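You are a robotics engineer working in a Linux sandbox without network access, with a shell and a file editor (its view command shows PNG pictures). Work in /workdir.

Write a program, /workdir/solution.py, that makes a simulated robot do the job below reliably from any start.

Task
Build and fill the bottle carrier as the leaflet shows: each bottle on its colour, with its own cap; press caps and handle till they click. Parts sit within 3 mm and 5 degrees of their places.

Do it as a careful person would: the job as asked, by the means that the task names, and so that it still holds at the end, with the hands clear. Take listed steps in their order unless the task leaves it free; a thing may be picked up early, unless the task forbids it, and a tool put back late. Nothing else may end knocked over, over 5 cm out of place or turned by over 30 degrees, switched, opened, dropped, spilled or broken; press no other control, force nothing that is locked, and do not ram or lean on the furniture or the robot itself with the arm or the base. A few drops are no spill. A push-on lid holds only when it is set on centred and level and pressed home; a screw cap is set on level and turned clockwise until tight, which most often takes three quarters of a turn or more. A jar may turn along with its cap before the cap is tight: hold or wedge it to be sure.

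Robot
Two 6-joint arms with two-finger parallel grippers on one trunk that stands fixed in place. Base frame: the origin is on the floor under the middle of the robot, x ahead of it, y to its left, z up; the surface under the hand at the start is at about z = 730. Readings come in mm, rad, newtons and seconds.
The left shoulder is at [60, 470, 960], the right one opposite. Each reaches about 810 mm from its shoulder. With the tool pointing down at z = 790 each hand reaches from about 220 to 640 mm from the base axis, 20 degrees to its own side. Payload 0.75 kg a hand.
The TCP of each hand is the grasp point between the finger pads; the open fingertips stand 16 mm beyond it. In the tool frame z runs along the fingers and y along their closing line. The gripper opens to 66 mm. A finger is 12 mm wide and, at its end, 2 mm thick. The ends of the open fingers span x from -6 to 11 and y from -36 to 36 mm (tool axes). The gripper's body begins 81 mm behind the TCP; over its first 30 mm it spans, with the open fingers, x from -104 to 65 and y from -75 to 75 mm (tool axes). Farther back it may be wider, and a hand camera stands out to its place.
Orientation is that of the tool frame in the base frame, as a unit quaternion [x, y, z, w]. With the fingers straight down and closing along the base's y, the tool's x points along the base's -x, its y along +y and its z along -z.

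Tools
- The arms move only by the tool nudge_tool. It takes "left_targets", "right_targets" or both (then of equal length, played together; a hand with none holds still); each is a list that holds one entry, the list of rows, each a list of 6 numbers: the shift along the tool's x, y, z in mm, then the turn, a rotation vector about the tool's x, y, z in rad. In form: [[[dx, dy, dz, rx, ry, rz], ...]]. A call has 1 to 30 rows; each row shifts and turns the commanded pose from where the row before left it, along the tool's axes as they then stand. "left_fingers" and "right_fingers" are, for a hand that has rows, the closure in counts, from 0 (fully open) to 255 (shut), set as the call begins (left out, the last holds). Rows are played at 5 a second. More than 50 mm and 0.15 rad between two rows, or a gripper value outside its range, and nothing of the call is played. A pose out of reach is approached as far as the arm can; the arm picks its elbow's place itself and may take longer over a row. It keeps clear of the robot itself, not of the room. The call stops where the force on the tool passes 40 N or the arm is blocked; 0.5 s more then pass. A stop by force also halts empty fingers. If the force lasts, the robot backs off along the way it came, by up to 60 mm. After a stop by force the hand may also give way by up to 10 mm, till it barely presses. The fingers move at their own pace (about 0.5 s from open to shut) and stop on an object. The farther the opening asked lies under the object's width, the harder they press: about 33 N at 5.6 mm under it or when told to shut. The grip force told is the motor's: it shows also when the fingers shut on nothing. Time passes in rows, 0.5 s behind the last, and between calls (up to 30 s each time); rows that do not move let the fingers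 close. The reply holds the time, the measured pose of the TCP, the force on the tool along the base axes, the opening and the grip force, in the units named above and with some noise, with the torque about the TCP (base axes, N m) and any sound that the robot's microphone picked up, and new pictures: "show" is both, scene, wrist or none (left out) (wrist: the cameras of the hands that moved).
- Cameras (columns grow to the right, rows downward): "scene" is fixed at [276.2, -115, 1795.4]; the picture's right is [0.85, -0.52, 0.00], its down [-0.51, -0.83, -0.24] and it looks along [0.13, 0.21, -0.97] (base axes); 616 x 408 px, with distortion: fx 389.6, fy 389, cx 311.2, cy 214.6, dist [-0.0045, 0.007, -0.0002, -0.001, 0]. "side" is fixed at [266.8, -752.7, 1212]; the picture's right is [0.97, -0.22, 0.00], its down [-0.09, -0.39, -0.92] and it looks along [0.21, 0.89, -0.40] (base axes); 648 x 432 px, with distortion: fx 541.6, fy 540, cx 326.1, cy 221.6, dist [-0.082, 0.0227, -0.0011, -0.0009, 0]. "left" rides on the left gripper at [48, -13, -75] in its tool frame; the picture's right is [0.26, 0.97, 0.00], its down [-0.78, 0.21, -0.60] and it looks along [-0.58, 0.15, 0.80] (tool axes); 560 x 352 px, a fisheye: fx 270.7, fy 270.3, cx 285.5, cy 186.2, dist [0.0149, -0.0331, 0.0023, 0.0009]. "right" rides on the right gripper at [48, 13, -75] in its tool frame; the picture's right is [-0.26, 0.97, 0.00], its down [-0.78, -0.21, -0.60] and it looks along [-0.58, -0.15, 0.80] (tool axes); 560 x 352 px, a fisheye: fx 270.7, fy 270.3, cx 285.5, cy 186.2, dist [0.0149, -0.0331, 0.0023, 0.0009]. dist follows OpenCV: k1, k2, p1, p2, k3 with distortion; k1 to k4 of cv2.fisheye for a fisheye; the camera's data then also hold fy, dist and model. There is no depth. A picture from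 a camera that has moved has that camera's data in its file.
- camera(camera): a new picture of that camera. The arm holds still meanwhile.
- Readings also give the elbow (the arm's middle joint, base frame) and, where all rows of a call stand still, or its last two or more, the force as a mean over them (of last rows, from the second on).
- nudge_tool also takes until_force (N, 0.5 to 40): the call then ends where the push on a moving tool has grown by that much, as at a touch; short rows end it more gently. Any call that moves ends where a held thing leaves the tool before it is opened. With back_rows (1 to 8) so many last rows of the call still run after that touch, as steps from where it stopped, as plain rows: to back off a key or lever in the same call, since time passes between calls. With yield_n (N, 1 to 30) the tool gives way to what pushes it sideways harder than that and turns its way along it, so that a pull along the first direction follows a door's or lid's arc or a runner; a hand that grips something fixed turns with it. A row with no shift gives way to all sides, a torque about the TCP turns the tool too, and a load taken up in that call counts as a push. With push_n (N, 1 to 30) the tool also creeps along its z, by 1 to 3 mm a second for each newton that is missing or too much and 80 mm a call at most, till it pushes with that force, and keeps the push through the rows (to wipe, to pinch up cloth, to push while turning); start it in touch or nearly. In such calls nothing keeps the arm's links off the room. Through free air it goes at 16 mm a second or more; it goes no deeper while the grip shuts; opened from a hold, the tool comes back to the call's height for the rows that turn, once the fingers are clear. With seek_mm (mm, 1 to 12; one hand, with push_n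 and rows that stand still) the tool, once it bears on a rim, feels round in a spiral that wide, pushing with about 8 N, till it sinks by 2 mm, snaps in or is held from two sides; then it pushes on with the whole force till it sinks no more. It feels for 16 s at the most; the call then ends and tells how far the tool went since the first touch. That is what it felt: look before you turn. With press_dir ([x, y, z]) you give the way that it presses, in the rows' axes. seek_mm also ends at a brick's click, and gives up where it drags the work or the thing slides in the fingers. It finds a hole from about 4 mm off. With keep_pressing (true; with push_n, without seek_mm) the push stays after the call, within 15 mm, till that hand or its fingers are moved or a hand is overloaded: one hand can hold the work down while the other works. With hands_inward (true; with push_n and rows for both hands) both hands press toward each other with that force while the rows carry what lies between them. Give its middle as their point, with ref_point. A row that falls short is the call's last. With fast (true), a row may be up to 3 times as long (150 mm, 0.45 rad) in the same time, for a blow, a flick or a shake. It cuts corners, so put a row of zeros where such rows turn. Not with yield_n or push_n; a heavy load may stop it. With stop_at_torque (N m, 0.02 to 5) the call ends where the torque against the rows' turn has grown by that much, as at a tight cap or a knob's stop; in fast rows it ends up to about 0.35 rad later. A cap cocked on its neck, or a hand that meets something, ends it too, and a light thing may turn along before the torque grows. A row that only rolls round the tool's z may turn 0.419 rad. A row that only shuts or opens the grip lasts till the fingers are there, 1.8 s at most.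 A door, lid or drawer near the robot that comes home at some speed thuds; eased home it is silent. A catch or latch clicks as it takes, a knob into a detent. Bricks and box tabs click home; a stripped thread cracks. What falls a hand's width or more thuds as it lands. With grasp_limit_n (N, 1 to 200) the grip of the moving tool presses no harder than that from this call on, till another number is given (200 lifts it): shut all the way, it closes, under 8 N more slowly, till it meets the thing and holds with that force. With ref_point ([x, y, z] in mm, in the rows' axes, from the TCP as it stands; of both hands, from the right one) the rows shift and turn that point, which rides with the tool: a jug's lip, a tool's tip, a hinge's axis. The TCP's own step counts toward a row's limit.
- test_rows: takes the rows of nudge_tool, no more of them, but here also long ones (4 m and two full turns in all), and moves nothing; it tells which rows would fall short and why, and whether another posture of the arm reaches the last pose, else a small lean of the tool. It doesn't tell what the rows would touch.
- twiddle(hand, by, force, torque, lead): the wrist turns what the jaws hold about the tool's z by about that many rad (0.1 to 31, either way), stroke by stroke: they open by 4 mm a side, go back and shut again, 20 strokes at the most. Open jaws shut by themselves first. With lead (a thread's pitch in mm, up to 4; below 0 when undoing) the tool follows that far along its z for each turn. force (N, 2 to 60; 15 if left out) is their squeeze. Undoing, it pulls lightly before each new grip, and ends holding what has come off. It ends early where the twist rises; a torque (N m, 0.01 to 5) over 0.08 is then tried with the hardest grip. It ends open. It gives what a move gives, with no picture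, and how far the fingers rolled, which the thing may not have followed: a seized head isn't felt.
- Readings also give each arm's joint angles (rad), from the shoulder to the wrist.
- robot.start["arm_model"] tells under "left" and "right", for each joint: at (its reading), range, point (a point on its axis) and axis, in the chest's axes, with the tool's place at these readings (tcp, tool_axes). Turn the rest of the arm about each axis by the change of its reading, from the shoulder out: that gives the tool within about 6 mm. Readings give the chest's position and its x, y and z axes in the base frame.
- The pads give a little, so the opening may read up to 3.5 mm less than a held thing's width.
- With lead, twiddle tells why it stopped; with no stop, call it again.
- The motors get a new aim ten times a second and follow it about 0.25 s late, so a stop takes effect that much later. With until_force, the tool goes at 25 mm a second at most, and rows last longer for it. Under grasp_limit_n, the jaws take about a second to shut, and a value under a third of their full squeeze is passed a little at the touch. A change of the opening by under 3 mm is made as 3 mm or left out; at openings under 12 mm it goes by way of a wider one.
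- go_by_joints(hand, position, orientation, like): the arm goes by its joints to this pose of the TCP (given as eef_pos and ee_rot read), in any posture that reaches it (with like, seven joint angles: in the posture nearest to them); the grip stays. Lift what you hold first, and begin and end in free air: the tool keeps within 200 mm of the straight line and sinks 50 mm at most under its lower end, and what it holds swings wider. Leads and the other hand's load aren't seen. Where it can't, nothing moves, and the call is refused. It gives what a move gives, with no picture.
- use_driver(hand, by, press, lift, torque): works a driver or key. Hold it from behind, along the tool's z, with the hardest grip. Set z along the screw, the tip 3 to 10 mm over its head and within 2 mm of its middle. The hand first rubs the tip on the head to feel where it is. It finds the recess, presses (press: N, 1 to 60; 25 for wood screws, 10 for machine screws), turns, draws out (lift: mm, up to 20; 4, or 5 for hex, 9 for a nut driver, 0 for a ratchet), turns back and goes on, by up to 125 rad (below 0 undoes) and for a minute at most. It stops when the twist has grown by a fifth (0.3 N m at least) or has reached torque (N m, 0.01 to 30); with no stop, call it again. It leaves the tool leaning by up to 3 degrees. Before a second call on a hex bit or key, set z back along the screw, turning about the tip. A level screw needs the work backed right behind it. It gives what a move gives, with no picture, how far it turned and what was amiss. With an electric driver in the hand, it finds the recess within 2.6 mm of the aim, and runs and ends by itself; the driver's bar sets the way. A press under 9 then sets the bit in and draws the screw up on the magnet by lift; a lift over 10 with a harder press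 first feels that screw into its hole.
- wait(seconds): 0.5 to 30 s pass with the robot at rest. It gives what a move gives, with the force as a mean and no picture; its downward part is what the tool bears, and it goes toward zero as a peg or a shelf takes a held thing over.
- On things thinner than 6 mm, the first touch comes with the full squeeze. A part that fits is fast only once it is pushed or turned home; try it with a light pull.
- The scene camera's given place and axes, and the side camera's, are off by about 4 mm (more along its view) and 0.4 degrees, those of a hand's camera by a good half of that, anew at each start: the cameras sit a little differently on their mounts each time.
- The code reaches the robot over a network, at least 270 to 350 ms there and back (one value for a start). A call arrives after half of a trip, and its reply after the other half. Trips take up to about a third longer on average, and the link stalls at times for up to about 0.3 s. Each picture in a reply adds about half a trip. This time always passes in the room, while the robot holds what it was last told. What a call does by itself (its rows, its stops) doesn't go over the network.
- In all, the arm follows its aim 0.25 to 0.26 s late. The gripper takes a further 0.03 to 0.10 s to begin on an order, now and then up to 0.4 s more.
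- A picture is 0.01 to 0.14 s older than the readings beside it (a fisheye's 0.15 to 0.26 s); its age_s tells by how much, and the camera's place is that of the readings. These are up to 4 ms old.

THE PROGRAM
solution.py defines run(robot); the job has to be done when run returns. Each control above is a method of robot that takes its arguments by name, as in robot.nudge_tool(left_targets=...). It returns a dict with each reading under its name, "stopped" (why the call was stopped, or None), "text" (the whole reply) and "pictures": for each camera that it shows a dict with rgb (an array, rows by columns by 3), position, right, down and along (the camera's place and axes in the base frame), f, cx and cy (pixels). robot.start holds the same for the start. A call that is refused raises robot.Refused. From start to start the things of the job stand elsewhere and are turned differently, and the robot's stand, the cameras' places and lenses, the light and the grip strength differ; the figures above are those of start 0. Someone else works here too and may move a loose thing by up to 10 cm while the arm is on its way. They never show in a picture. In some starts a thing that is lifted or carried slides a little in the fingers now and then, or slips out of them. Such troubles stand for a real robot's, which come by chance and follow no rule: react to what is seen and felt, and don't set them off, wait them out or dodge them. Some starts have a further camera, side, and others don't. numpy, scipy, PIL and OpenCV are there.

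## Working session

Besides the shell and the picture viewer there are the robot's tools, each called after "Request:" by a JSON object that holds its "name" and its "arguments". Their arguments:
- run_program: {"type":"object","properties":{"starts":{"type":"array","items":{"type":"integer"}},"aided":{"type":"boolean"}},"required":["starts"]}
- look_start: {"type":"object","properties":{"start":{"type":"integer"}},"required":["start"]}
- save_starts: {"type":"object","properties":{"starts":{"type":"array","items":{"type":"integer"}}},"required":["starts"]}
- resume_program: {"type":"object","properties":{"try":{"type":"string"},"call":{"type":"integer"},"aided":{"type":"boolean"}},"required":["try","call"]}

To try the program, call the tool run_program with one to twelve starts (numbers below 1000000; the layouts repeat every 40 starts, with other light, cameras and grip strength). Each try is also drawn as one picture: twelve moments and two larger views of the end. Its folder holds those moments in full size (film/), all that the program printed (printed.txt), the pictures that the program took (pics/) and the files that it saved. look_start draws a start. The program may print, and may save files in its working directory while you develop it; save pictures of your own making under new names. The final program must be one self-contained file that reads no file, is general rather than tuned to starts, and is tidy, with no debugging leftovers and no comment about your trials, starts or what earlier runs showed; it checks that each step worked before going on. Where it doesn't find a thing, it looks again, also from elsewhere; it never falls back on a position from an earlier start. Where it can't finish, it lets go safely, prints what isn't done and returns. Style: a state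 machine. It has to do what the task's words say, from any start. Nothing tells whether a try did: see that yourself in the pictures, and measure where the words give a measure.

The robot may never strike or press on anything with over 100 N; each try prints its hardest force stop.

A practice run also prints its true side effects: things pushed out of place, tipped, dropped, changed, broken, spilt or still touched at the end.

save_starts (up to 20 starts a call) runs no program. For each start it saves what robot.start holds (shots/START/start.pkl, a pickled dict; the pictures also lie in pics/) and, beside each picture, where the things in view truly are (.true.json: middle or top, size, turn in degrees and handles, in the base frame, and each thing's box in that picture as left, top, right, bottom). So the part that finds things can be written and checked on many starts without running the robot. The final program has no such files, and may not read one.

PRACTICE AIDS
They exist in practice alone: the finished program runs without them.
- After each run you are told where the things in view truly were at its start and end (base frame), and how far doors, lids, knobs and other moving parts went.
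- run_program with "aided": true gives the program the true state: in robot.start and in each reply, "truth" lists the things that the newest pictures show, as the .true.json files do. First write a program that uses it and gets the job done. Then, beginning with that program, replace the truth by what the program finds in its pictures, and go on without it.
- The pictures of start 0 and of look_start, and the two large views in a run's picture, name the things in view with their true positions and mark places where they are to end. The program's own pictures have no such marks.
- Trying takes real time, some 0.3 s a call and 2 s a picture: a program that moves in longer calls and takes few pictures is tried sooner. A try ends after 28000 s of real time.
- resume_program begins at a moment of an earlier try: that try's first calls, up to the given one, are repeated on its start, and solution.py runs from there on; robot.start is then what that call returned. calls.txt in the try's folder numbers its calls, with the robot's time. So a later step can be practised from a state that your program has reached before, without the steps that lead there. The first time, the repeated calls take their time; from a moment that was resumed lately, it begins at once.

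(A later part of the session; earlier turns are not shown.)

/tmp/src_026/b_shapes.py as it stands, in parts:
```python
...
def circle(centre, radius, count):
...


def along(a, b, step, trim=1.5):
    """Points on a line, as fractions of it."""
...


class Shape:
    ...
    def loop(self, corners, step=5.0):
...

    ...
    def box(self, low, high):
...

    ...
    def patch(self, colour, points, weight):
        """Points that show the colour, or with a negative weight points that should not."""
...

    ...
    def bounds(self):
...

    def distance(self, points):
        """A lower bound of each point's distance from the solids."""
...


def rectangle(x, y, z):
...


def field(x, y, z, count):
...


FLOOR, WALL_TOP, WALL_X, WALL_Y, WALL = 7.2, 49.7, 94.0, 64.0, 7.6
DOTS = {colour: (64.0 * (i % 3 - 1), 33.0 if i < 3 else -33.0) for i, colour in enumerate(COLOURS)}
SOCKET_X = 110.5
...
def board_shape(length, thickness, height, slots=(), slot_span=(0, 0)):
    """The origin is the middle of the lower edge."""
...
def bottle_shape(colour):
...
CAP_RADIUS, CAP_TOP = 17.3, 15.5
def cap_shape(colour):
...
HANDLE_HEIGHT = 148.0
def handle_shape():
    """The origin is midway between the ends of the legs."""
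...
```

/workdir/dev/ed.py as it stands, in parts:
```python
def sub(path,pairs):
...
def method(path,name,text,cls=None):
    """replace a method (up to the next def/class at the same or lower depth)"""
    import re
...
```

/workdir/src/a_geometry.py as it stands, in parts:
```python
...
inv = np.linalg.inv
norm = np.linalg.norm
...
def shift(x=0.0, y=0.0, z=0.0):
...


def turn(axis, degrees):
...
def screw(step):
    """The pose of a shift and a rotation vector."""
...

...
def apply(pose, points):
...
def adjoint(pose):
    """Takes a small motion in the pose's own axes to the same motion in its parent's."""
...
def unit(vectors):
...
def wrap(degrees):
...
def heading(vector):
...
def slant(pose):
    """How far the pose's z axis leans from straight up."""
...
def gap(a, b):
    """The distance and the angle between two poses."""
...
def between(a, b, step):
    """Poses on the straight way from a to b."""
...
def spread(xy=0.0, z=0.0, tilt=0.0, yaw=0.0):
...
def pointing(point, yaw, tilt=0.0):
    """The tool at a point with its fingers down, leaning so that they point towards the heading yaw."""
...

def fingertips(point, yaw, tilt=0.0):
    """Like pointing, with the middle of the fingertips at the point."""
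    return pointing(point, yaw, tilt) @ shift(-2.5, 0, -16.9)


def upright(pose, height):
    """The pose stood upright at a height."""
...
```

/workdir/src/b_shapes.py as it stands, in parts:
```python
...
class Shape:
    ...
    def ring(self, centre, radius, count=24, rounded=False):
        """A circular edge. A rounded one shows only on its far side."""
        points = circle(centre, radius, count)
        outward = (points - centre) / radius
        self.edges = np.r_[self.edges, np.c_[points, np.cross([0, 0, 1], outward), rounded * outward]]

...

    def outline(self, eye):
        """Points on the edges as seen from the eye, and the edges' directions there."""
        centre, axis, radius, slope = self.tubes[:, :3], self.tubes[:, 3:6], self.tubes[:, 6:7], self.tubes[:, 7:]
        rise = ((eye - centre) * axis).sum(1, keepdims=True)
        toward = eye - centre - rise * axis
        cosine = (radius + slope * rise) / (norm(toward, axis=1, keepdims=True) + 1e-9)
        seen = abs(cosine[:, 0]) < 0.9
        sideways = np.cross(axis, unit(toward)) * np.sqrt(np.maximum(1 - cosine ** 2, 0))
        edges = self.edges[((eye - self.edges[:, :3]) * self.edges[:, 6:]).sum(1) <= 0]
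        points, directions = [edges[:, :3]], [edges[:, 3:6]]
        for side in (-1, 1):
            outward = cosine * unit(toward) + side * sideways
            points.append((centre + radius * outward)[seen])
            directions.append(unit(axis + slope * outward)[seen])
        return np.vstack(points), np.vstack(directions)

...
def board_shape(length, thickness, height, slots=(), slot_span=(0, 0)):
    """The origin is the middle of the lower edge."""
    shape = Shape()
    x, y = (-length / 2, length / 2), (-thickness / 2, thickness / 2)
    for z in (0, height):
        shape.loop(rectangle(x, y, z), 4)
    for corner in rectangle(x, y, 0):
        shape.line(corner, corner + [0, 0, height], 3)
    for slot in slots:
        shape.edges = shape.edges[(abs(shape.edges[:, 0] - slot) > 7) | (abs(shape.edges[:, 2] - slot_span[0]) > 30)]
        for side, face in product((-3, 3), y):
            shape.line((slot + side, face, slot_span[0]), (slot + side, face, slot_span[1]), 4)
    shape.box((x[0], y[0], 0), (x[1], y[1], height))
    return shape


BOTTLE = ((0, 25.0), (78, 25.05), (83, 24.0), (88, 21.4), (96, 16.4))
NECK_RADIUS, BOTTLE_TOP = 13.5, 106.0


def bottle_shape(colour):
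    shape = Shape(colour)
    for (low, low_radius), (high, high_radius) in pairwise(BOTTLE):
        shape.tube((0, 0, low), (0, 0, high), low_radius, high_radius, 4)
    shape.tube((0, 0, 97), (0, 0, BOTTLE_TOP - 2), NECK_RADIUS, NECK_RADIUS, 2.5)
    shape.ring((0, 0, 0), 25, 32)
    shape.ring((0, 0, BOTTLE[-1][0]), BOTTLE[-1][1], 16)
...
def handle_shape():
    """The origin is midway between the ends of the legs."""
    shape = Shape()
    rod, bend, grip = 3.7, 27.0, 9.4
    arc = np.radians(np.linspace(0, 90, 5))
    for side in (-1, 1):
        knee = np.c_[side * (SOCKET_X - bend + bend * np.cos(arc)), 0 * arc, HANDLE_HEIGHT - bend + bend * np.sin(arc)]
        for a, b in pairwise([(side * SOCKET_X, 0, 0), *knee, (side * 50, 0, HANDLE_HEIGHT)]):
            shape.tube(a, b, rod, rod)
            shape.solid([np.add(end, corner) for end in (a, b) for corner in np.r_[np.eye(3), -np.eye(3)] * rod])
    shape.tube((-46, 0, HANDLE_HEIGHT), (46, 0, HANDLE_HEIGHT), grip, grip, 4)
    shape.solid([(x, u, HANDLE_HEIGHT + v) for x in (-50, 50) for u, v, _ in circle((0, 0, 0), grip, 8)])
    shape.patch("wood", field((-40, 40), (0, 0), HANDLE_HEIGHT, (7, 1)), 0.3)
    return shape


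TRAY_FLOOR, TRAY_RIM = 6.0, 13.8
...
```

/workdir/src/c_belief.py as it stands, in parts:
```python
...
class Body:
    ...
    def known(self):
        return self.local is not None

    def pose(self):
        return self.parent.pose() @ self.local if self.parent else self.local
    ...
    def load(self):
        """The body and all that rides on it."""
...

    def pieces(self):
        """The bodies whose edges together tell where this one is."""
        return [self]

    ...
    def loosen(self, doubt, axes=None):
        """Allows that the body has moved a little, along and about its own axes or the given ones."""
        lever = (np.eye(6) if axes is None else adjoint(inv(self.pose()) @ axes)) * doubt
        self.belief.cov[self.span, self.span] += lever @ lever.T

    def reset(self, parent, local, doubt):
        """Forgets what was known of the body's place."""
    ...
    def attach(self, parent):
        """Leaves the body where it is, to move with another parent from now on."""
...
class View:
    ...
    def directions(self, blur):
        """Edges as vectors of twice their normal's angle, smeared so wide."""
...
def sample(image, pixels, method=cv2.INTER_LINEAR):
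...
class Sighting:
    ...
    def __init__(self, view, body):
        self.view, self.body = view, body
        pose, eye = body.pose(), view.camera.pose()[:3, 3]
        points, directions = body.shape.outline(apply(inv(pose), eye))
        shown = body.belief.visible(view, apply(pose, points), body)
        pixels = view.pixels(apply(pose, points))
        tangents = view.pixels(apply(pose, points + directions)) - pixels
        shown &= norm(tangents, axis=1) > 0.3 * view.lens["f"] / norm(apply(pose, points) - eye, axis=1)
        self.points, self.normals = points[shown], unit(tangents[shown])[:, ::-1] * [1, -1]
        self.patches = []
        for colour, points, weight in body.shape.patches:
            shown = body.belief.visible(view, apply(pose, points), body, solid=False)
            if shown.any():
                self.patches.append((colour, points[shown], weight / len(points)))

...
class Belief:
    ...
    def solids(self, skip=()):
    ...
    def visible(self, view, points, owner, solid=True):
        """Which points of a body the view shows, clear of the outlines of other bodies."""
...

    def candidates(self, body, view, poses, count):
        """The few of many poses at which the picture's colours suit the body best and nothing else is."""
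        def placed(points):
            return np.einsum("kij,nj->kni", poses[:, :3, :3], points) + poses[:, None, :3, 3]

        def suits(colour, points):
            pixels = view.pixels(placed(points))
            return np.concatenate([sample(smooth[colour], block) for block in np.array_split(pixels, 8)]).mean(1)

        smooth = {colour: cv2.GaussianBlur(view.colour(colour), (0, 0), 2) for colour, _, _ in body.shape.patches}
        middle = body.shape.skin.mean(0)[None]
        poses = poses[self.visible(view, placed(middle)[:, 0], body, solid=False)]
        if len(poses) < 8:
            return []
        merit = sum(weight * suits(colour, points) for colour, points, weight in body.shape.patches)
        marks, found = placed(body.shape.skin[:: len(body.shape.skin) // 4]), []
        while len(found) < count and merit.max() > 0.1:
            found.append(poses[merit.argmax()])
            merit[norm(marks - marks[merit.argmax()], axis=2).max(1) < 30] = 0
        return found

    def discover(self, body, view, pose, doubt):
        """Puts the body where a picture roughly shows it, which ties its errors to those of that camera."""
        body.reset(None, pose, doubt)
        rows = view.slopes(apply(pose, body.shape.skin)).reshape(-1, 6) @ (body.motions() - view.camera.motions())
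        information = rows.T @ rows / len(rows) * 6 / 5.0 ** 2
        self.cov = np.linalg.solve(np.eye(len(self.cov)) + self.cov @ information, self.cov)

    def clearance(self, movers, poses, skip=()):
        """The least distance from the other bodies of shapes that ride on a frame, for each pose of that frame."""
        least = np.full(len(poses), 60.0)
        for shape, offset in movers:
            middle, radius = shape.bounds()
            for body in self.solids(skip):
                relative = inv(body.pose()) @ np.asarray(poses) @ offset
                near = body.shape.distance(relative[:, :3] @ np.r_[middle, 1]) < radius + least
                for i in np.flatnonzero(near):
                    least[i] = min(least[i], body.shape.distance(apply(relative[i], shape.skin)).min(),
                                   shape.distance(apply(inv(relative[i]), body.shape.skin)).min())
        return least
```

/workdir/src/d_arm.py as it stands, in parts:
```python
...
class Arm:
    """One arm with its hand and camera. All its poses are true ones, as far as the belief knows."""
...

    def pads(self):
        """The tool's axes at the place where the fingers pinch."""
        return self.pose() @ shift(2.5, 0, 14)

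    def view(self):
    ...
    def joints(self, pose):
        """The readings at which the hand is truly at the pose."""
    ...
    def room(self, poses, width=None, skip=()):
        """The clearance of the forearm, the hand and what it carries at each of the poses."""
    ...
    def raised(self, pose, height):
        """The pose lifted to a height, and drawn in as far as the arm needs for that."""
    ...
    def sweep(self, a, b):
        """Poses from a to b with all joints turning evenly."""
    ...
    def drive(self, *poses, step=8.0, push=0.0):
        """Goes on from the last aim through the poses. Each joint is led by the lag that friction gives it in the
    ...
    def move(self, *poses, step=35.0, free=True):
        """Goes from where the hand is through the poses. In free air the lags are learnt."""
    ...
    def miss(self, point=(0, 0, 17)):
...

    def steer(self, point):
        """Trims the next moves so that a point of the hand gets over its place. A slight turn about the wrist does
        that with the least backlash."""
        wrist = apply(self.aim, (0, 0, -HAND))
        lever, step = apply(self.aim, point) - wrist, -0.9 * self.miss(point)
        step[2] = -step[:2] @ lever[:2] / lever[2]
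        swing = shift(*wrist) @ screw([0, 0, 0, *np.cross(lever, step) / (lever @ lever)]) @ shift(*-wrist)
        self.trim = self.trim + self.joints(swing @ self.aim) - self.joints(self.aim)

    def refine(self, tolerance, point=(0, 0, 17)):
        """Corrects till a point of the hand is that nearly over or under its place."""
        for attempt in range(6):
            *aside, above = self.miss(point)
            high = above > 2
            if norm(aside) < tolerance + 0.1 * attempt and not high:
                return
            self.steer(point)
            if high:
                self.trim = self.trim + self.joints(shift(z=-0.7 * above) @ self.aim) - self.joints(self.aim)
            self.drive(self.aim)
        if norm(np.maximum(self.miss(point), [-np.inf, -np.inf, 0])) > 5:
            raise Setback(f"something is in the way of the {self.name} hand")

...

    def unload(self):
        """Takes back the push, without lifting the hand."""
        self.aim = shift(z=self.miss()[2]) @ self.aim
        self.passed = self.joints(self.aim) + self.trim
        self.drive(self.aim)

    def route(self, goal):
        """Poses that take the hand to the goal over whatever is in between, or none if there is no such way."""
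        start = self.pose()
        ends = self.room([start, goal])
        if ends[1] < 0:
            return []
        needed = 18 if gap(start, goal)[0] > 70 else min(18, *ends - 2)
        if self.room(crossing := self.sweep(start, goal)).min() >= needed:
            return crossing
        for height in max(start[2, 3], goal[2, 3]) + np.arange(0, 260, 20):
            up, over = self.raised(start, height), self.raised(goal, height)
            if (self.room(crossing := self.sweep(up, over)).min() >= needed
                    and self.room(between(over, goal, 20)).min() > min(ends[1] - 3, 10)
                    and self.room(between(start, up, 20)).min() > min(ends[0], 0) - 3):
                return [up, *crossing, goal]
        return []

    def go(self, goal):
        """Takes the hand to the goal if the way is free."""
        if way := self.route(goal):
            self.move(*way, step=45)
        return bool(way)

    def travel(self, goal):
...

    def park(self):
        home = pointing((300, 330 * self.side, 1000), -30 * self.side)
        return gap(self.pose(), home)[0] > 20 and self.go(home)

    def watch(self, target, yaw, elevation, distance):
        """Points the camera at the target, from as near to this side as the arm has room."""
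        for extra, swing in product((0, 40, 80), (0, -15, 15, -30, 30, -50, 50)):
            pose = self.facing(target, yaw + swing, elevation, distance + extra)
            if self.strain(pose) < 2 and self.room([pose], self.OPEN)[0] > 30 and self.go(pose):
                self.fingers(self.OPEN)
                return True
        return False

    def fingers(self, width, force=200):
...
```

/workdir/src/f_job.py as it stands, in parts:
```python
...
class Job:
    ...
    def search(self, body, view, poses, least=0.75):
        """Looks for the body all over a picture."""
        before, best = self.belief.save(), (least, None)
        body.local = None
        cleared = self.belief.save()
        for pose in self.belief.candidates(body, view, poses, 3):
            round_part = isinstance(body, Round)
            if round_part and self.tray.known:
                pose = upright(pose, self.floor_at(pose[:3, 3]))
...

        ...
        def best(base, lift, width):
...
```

```bash
cd /workdir; cp -r src src_028; cd dev; cat > e1.py <<'E'
from ed import *
sub('a_geometry.py',[
('''def fingertips(point, yaw, tilt=0.0):
    """Like pointing, with the middle of the fingertips at the point."""
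    return pointing(point, yaw, tilt) @ shift(-2.5, 0, -16.9)
''','''def fingertips(point, yaw, tilt=0.0, beyond=0.0):
    """Like pointing, with the middle of the fingertips at the point or so far beyond it."""
    return pointing(point, yaw, tilt) @ shift(-2.5, 0, beyond - 16.9)
'''),
])
sub('b_shapes.py',[
('''        self.patches = []

    def line''','''        self.patches = []
        self.sketch = np.zeros((0, 6))

    def line'''),
('"""A circular edge. A rounded one shows only on its far side."""','"""A circular edge. A rounded one shows only where it is the outline."""'),
('''    def outline(self, eye):''','''    def trace(self, corners, step):
        """A rough outline, by which a thing without a colour of its own is searched for."""
        for a, b in pairwise(np.asarray(corners, float)):
            points = a + along(a, b, step) * (b - a)
            self.sketch = np.r_[self.sketch, np.c_[points, np.tile(unit(b - a), (len(points), 1))]]

    def outline(self, eye):'''),
('''        edges = self.edges[((eye - self.edges[:, :3]) * self.edges[:, 6:]).sum(1) <= 0]
''','''        sights = eye - self.edges[:, :3]
        edges = self.edges[(sights * self.edges[:, 6:]).sum(1) * sights[:, 2] <= 0]
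'''),
('''    shape.box((x[0], y[0], 0), (x[1], y[1], height))
    return shape
''','''    shape.box((x[0], y[0], 0), (x[1], y[1], height))
    shape.trace(rectangle(x, (0, height), 0)[[0, 1, 2, 3, 0]][:, [0, 2, 1]], (length + height) / 12)
    return shape


def plate_shape():
    """Both faces show a dot below the name."""
    shape = board_shape(50, 4, 58)
    for face in (-2, 2):
        shape.loop(circle((0, 22.2, face), 8.7, 10)[:, [0, 2, 1]])
    shape.patch("orange", circle((0, 22.2, 0), 4, 4)[:, [0, 2, 1]], 0.6)
    shape.patch("orange", circle((0, 22.2, 0), 17, 6)[:, [0, 2, 1]], -0.6)
    return shape
'''),
('''    shape.patch("wood", field((-40, 40), (0, 0), HANDLE_HEIGHT, (7, 1)), 0.3)
''','''    shape.patch("wood", field((-40, 40), (0, 0), HANDLE_HEIGHT, (7, 1)), 0.3)
    half = np.array([(SOCKET_X, 0, 0), (SOCKET_X, 0, HANDLE_HEIGHT - 16), (SOCKET_X - 16, 0, HANDLE_HEIGHT)])
    shape.trace(np.r_[half, half[::-1] * [-1, 1, 1]], 22)
'''),
])
sub('c_belief.py',[
('''        return self.local is not None

''','''        return self.local is not None and (self.parent is None or self.parent.known)

'''),
('''        """Allows that the body has moved a little, along and about its own axes or the given ones."""
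        lever = (np.eye(6) if axes is None else adjoint(inv(self.pose()) @ axes)) * doubt
''','''        """Allows that the body has moved a little, along and about the given axes or level ones at its origin."""
        pose = self.pose()
        lever = adjoint(inv(pose) @ (shift(*pose[:3, 3]) if axes is None else axes)) * doubt
'''),
('''    def pieces(self):''','''    def middle(self):
        return apply(self.pose(), self.shape.bounds()[0])

    def pieces(self):'''),
])
method('c_belief.py','candidates','''
    def candidates(self, body, view, poses, count):
        """The few of many poses at which the picture's colours and edges suit the body best."""
        def placed(points, poses):
            return np.einsum("kij,nj->kni", poses[:, :3, :3], points) + poses[:, None, :3, 3]

        def suits(poses):
            total = sum(weight * sample(smooth[colour], view.pixels(placed(points, poses))).mean(1)
                        for colour, points, weight in shape.patches)
            if len(shape.sketch):
                pixels = view.pixels(placed(shape.sketch[:, :3], poses))
                ahead = view.pixels(placed(shape.sketch[:, :3] + shape.sketch[:, 3:], poses))
                x, y = np.moveaxis(unit(ahead - pixels), -1, 0)
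                agreement = (sample(view.directions(3.5), pixels) * np.dstack([y * y - x * x, -2 * x * y])).sum(2)
                total = total + np.clip(agreement, -0.1, 0.6).mean(1)
            return total

        def in_sight(poses):
            return poses[self.visible(view, placed(shape.bounds()[0][None], poses)[:, 0], body, solid=False)]

        shape = body.shape
        smooth = {colour: cv2.GaussianBlur(view.colour(colour), (0, 0), 2) for colour, _, _ in shape.patches}
        blocks = [block for first in range(0, len(poses), 8000) if len(block := in_sight(poses[first:first + 8000]))]
        if not blocks:
            return []
        poses, merit = np.concatenate(blocks), np.concatenate([suits(block) for block in blocks])
        poses, merit, found = poses[merit > merit.max() / 3], merit[merit > merit.max() / 3], []
        marks = placed(np.r_[shape.skin[:: len(shape.skin) // 4], [(0, 0, 30)]], poses)
        while len(found) < count and merit.max(initial=0) > 0.1:
            found.append(poses[merit.argmax()])
            merit[norm(marks - marks[merit.argmax()], axis=2).max(1) < 30] = 0
        return found
''')
sub('c_belief.py',[
('''        body.reset(None, pose, doubt)
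        rows =''','''        body.reset(None, pose, spread())
        body.loosen(doubt, shift(*body.middle()))
        rows ='''),
('''    def clearance(self, movers''','''    def distance(self, points, skip=()):
        """How far each point is from the nearest body."""
        return np.min([body.shape.distance(apply(inv(body.pose()), points)) for body in self.solids(skip)], 0)

    def clearance(self, movers'''),
])
method('d_arm.py','route','''
    def route(self, goal):
        """Poses that take the hand to the goal over whatever is in between, or none if there is no such way."""
        def crossing(a, b):
            way = self.sweep(a, b)
            poses = np.array([*between(a, way[0], 12), *way, *between([a, *way][-2], b, 12)])
            near = norm(poses[:, None, :3, 3] - [start[:3, 3], goal[:3, 3]], axis=2)
            return way if (self.room(poses) >= np.minimum(18, (ends - 2 + 0.3 * near).min(1))).all() else []

        start = self.pose()
        ends = self.room([start, goal])
        if ends[1] < 0:
            return []
        if way := crossing(start, goal):
            return way
        for back, rise in product((0, 60), range(0, 260, 20)):
            out, height = start @ shift(z=-back), max(start[2, 3], goal[2, 3]) + rise
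            up, over = self.raised(out, height), self.raised(goal, height)
            if ((way := crossing(up, over)) and self.room(between(over, goal, 20)).min() > min(ends[1] - 3, 10)
                    and self.room(between(start, out, 20) + between(out, up, 20)).min() > min(ends[0], 0) - 3):
                return [out, up, *way, goal] if back else [up, *way, goal]
        return []
''')
sub('d_arm.py',[
('''            if high:
                self.trim = self.trim + self.joints(shift(z=-0.7 * above) @ self.aim) - self.joints(self.aim)
''','''            if high:
                self.trim_by(shift(z=-0.7 * above))
'''),
('''        swing = shift(*wrist) @ screw([0, 0, 0, *np.cross(lever, step) / (lever @ lever)]) @ shift(*-wrist)
        self.trim = self.trim + self.joints(swing @ self.aim) - self.joints(self.aim)
''','''        self.trim_by(shift(*wrist) @ screw([0, 0, 0, *np.cross(lever, step) / (lever @ lever)]) @ shift(*-wrist))
'''),
('''    def steer(self, point):''','''    def trim_by(self, motion):
        self.trim = self.trim + self.joints(motion @ self.aim) - self.joints(self.aim)

    def steer(self, point):'''),
('''    def unload(self):''','''    def meet(self, pose):
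        """Goes to a pose in the air, and corrects in all directions."""
        self.move(pose)
        for _ in range(4):
            if norm(self.miss()) > 1.5:
                self.trim_by(shift(*-0.7 * self.miss()))
                self.drive(self.aim)

    def unload(self):'''),
('''    def park(self):''','''    def retreat(self, distance):
        self.move(self.pose() @ shift(z=-distance), step=20)

    def park(self):'''),
('''                self.fingers(self.OPEN)
                return True
''','''                if not self.laden():
                    self.fingers(self.OPEN)
                return True
'''),
('''    def pads(self):''','''    def laden(self):
        return len(self.hand.load()) > 1

    def pads(self):'''),
])
E
python e1.py
cat > ../src/e_parts.py <<'E'


# ---------------------------------------------------------------------------------------------------- parts

class Part(Body):
    """A thing to be put in. Its seat is a pose on its home, and its looks and its way in are relative to the seat.

    Holds are the poses of a hand in which the part can be put in. Rests are the ways it may lie after a fall, each
    with its headings, and picks are the holds, each with its width, in which it is then picked up for the other hand.
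    """

    turns = (0,)
    clicks = False
    pushes, rest, capture = (0, 4, 8), 1.0, np.inf
    lift, entry = 40.0, 80.0
    shake = spread(1.5, 1.5, 2, 1)
    slide = np.array([1.5, 0.5, 1.5, *np.radians([1.5, 3, 1])])

    def __init__(self, belief, name, shape, home, seat):
        super().__init__(belief, name, shape)
        self.home, self.seat, self.width = home, seat, self.girth
        self.arm = self.hold = self.goal = None
        self.done = self.clicked = self.passing = self.fallen = False
        self.attempts = self.presses = self.strays = 0

    def ajar(self):
        return min(Arm.OPEN, self.width + 12)

    def opening(self):
        return self.ajar() if self.parent is self.home else min(Arm.OPEN, self.width + self.play)

    def held(self):
        return self.arm is not None and self.parent is self.arm.hand

    def fits(self, width):
        """Whether fingers that stopped at this width have the part between them."""
        return max(self.width / 2, self.width - 5) < width < self.width + 3

    def place(self):
        return self.home.pose() @ self.goal

    def error(self):
        """The part's pose relative to its seat, in the nearest of the turns that look alike."""
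        error = inv(self.home.pose() @ self.seat) @ self.pose()
        return error @ turn("z", min(self.turns, key=lambda angle: abs(wrap(heading(error[:3, 0]) + angle))))

    def seated(self):
        error = self.error()
        *aside, above = apply(error, (0, 0, 0.6 * self.top)) - [0, 0, 0.6 * self.top]
        return norm(aside) < 2.8 and abs(above) < 2 and gap(error, np.eye(4))[1] < 5

    def entered(self):
        """Whether the part is so far in that a push would bring it home."""
        error = self.error()
        return norm(error[:2, 3]) < 4.5 and error[2, 3] < self.rim - 1.5 and gap(error, np.eye(4))[1] < 8

    def let_go(self):
        """Has the belief leave the part where it comes to rest when the fingers open."""
        self.attach(self.home)
        self.loosen(self.shake)

    def reversed(self, view):
        """Whether the picture shows that the part is the other way up than believed."""
        return False


class Board(Part):
    """A divider or the plate. One lower corner goes in first and draws the carrier into line for the other."""

    turns = (0, 180)
    play, pressing_width = 23.0, 0.0
    drop = 16.0
    rests = [(turn("x", lean), range(0, 360, 10)) for lean in (90, 60, 120, 25, 155)]

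    def __init__(self, belief, name, shape, home, seat, rim, holds, spots):
        self.half, self.girth, self.top = shape.skin.max(0) * [1, 2, 1]
        super().__init__(belief, name, shape, home, seat)
        self.rim, self.holds = rim - seat[2, 3], holds
        self.picks = [(shift(x, 0, z) @ turn("x", 90) @ fingertips((0, 0, 0), yaw + flip, tilt, 2.2 - abs(tilt) / 12),
                       width) for (x, z, yaw, width), flip, tilt in product(spots, (0, 180), (0, 15, -15, 30, -30))]
        self.picks += [(fingertips((side * (self.half - 14), 0, 14), yaw, tilt), self.girth)
                       for side, yaw, tilt in product((-1, 1), (0, 180), (-150, -120, -90, 90, 120, 150, 180))]

    def leaning(self, offset, height, drop):
        """The board with its leading corner at this height, shifted that way and so much below the other."""
        lean = turn("y", np.degrees(np.arcsin(drop / 2 / self.half)))
        return shift(self.half + offset, 0, height) @ lean @ shift(-self.half)

    def looks(self):
        return [self.leaning(-2.5, self.top + 12, self.drop), self.leaning(-2.5, self.rim + 9, self.drop)]

    def way_in(self):
        drop, caught = self.drop, self.rim - self.drop / 2
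        steps = ((-2.5, self.rim + 4, drop), (-2.5, caught, drop), (1.5, caught, drop), (1.5, caught - 1, drop / 2),
                 (1.4, caught - 4, 0), (1, caught - 11, 0), (0.6, caught / 3, 0), (0.6, 0.5, 0))
        return [self.leaning(*step) for step in steps]

    def assume_seated(self):
        self.reset(self.home, self.goal, spread(0.8, 1, 1, 0.5))

    def let_go(self):
        if self.entered() and self.error()[2, 3] < 4:
            self.assume_seated()
        else:
            super().let_go()


class Plate(Board):
    """The plate finds its slot by sliding down the wall."""

    drop = 10.0

    @property
    def turns(self):
        return (0, 180) if self.fallen else (0,)

    def looks(self):
        return [shift(y=-3.5) @ pose for pose in super().looks()]

    def way_in(self):
        return [shift(y=1.5) @ pose for pose in super().way_in()]


class Round(Part):
    turns = tuple(range(0, 360, 15))

    def loosen(self, doubt, axes=None):
        """A turn about the part's own axis makes no difference."""
        super().loosen(doubt, axes)
        spin = self.span.stop - 1
        self.belief.cov[spin] = self.belief.cov[:, spin] = 0

    def error(self):
        error = inv(self.home.pose() @ self.seat) @ self.pose()
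        return error @ turn("z", -heading(error[:3, 0]))


class Bottle(Round):
    girth, play = 50.0, 12.0
    lift, entry = 110.0, 80.0
    pushes, rim = (0, 3), 3.0
    shake = spread(1)
    holds = [fingertips((0, 0, height), 0, tilt) for height in (59, 67) for tilt in (0, 8, 14, 18, 22, 26, 30)]
    rests = [(np.eye(4), (0,)), *((turn("y", lean), range(0, 360, 15)) for lean in (90, 60, 30))]
    picks = [(fingertips((0, 0, height), 0, side * tilt, 8), 50.0)
             for height, tilt, side in product((32, 18), (90, 75, 105, 60, 120, 135), (1, -1))]

    def __init__(self, belief, colour, carrier):
        super().__init__(belief, colour + " bottle", bottle_shape(colour), carrier, shift(*DOTS[colour], FLOOR))

    def pieces(self):
        return self.load()

    def seated(self):
        """A bottle without its cap has to be nearer to its place, since capping shifts it."""
        slack = (1.4 if len(self.load()) == 1 else 2.2) + 0.2 * self.attempts
        return self.standing() and norm(self.error()[:2, 3]) < min(slack, 3)

    def standing(self):
        error = self.error()
        return norm(error[:2, 3]) < 9 and abs(error[2, 3]) < 3 and slant(error) < 4

    def entered(self):
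        return False

    def let_go(self):
        self.attach(self.home)
        if abs(self.error()[2, 3]) < 5:
            self.reset(self.home, upright(self.local, FLOOR), self.shake)
        else:
            self.loosen(spread(2, 2, 3))

    def looks(self):
        return [shift(z=75), shift(z=25)]

    def way_in(self):
        return [shift(z=z) for z in (7, 3, 0)]


class Cap(Round):
    girth, play, pressing_width = 2 * CAP_RADIUS, 17.4, 16.0
    clicks = True
    top, entry, rim, rest, capture = CAP_TOP, 45.0, 9.0, 5.5, 2.0
    shake = spread(1.2, 1.2, 0.6)
    slide = np.array([1.5, 0.5, 1.5, *np.radians([0.4, 0.7, 0.4])])
    holds = [fingertips((0, 0, 3.5 + tilt / 10), 0, tilt) for tilt in (0, 6, 12, 18, 24, 30)]
    rests = [(np.eye(4), (0,)), (turn("y", 30), range(0, 360, 45)), (turn("y", 90), range(0, 180, 20))]
    picks = [(fingertips((0, 0, CAP_TOP / 2), 0, tilt, 4), 2 * CAP_RADIUS)
             for tilt in (165, -165, 150, -150, 180, 135, -135, 120, -120, 105, -105, 90, -90, 75, -75)]

    def __init__(self, belief, colour, bottle):
        super().__init__(belief, colour + " cap", cap_shape(colour), bottle, shift(z=96.5))

    def let_go(self):
        if norm(self.error()[:2, 3]) < 8 and self.error()[2, 3] < 7.5:
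            bottle = self.home
            bottle.reset(bottle.home, bottle.local @ shift(*self.error()[:2, 3] / 2), bottle.shake)
            self.reset(bottle, shift(z=1) @ self.seat, spread(0.25, 1, 0.8))
        else:
            super().let_go()

    def reversed(self, view):
        """Both ends have the same outline, but the top is evenly lit and the hollow is not."""
        sight = unit(apply(inv(self.pose()), view.camera.pose()[:3, 3]) - [0, 0, CAP_TOP / 2])
        end = CAP_TOP * (sight[2] > 0)
        face = apply(self.pose(), np.vstack([circle((0, 0, end), radius, radius + 3) for radius in (3, 7, 10, 13)]))
        pixels = view.pixels(face[self.belief.visible(view, face, self, solid=False)])
        if abs(sight[2]) < 0.6 or len(pixels) < 25:
            return False
        shades, ramp = sample(view.hsv[..., 2], pixels[None])[0], np.c_[pixels, np.ones(len(pixels))]
        hollow = (shades - ramp @ np.linalg.lstsq(ramp, shades)[0]).std() > 0.06 * shades.mean()
        return hollow == (sight[2] > 0)

    def looks(self):
        return [shift(*(-28 * self.hold[:2, 0]), 45), shift(z=22)]

    def way_in(self):
        return [shift(z=z) for z in (17, 13.5, 10.5, 7.5, 4.5, 2)]


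class Handle(Part):
    turns = (0, 180)
    girth, play, pressing_width = 18.8, 31.2, 40.0
    clicks = True
    lift, entry, rim, rest, capture = 45.0, 60.0, 23.5, 2.0, 3.0
    top = HANDLE_HEIGHT + 9
    shake = spread(1.5, 1.5, 1.5, 1)
    holds = [shift(z=HANDLE_HEIGHT) @ turn("x", side * tilt) @ pointing((0, 0, 3), 0)
             for tilt in (0, 12, 20, 26, 32, 38) for side in (-1, 1)]
    rests = [(turn("x", lean), range(0, 360, 8)) for lean in (88, 68, 108, 45)]
    picks = [(shift(x, 0, HANDLE_HEIGHT) @ turn("x", roll) @ fingertips((0, 0, 0), yaw, tilt, 6 - abs(tilt) / 12), 18.8)
             for tilt, roll, x, yaw in product((0, 20, -20), (90, 105, 75, 60), (-38, 38), (0, 180))]

    def __init__(self, belief, carrier):
        super().__init__(belief, "handle", handle_shape(), carrier, shift(z=24.3))

    def looks(self):
        return [shift(z=56), shift(z=38)]

    def way_in(self):
        return [shift(z=z) for z in (32, 27, 23, 18, 12, 6, 1)]
E
python -c "import numpy; print(numpy.__version__)"; sed -n 250,264p ../src/f_job.py
```

```text
2.3.5
                strains, rolls = [], [arm.joints(path[0] @ hold)[5]]
                for pose in path:
                    rolls.append(arm.joints(pose @ hold)[5])
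                    if not np.isfinite(strain := arm.strain(pose @ hold)) or abs(rolls[-1] - rolls[-2]) > 1:
                        break
                    strains.append(strain)
                options.append((len(strains) - tilt / 25 - max(strains), len(strains), arm, hold))
        best = 0, 0, None, None
        for merit, count, arm, hold in sorted(options, key=lambda option: -option[0]):
            if merit > best[0]:
                poses = [pose @ hold for pose in path[:count]]
                tight = np.flatnonzero(arm.room(poses, 40, (carrier, *arm.fellow.limbs)) < 12)
                free = tight[0] if len(tight) else count
                if merit - count + free > best[0]:
                    best = merit - count + free, free, arm, hold
```

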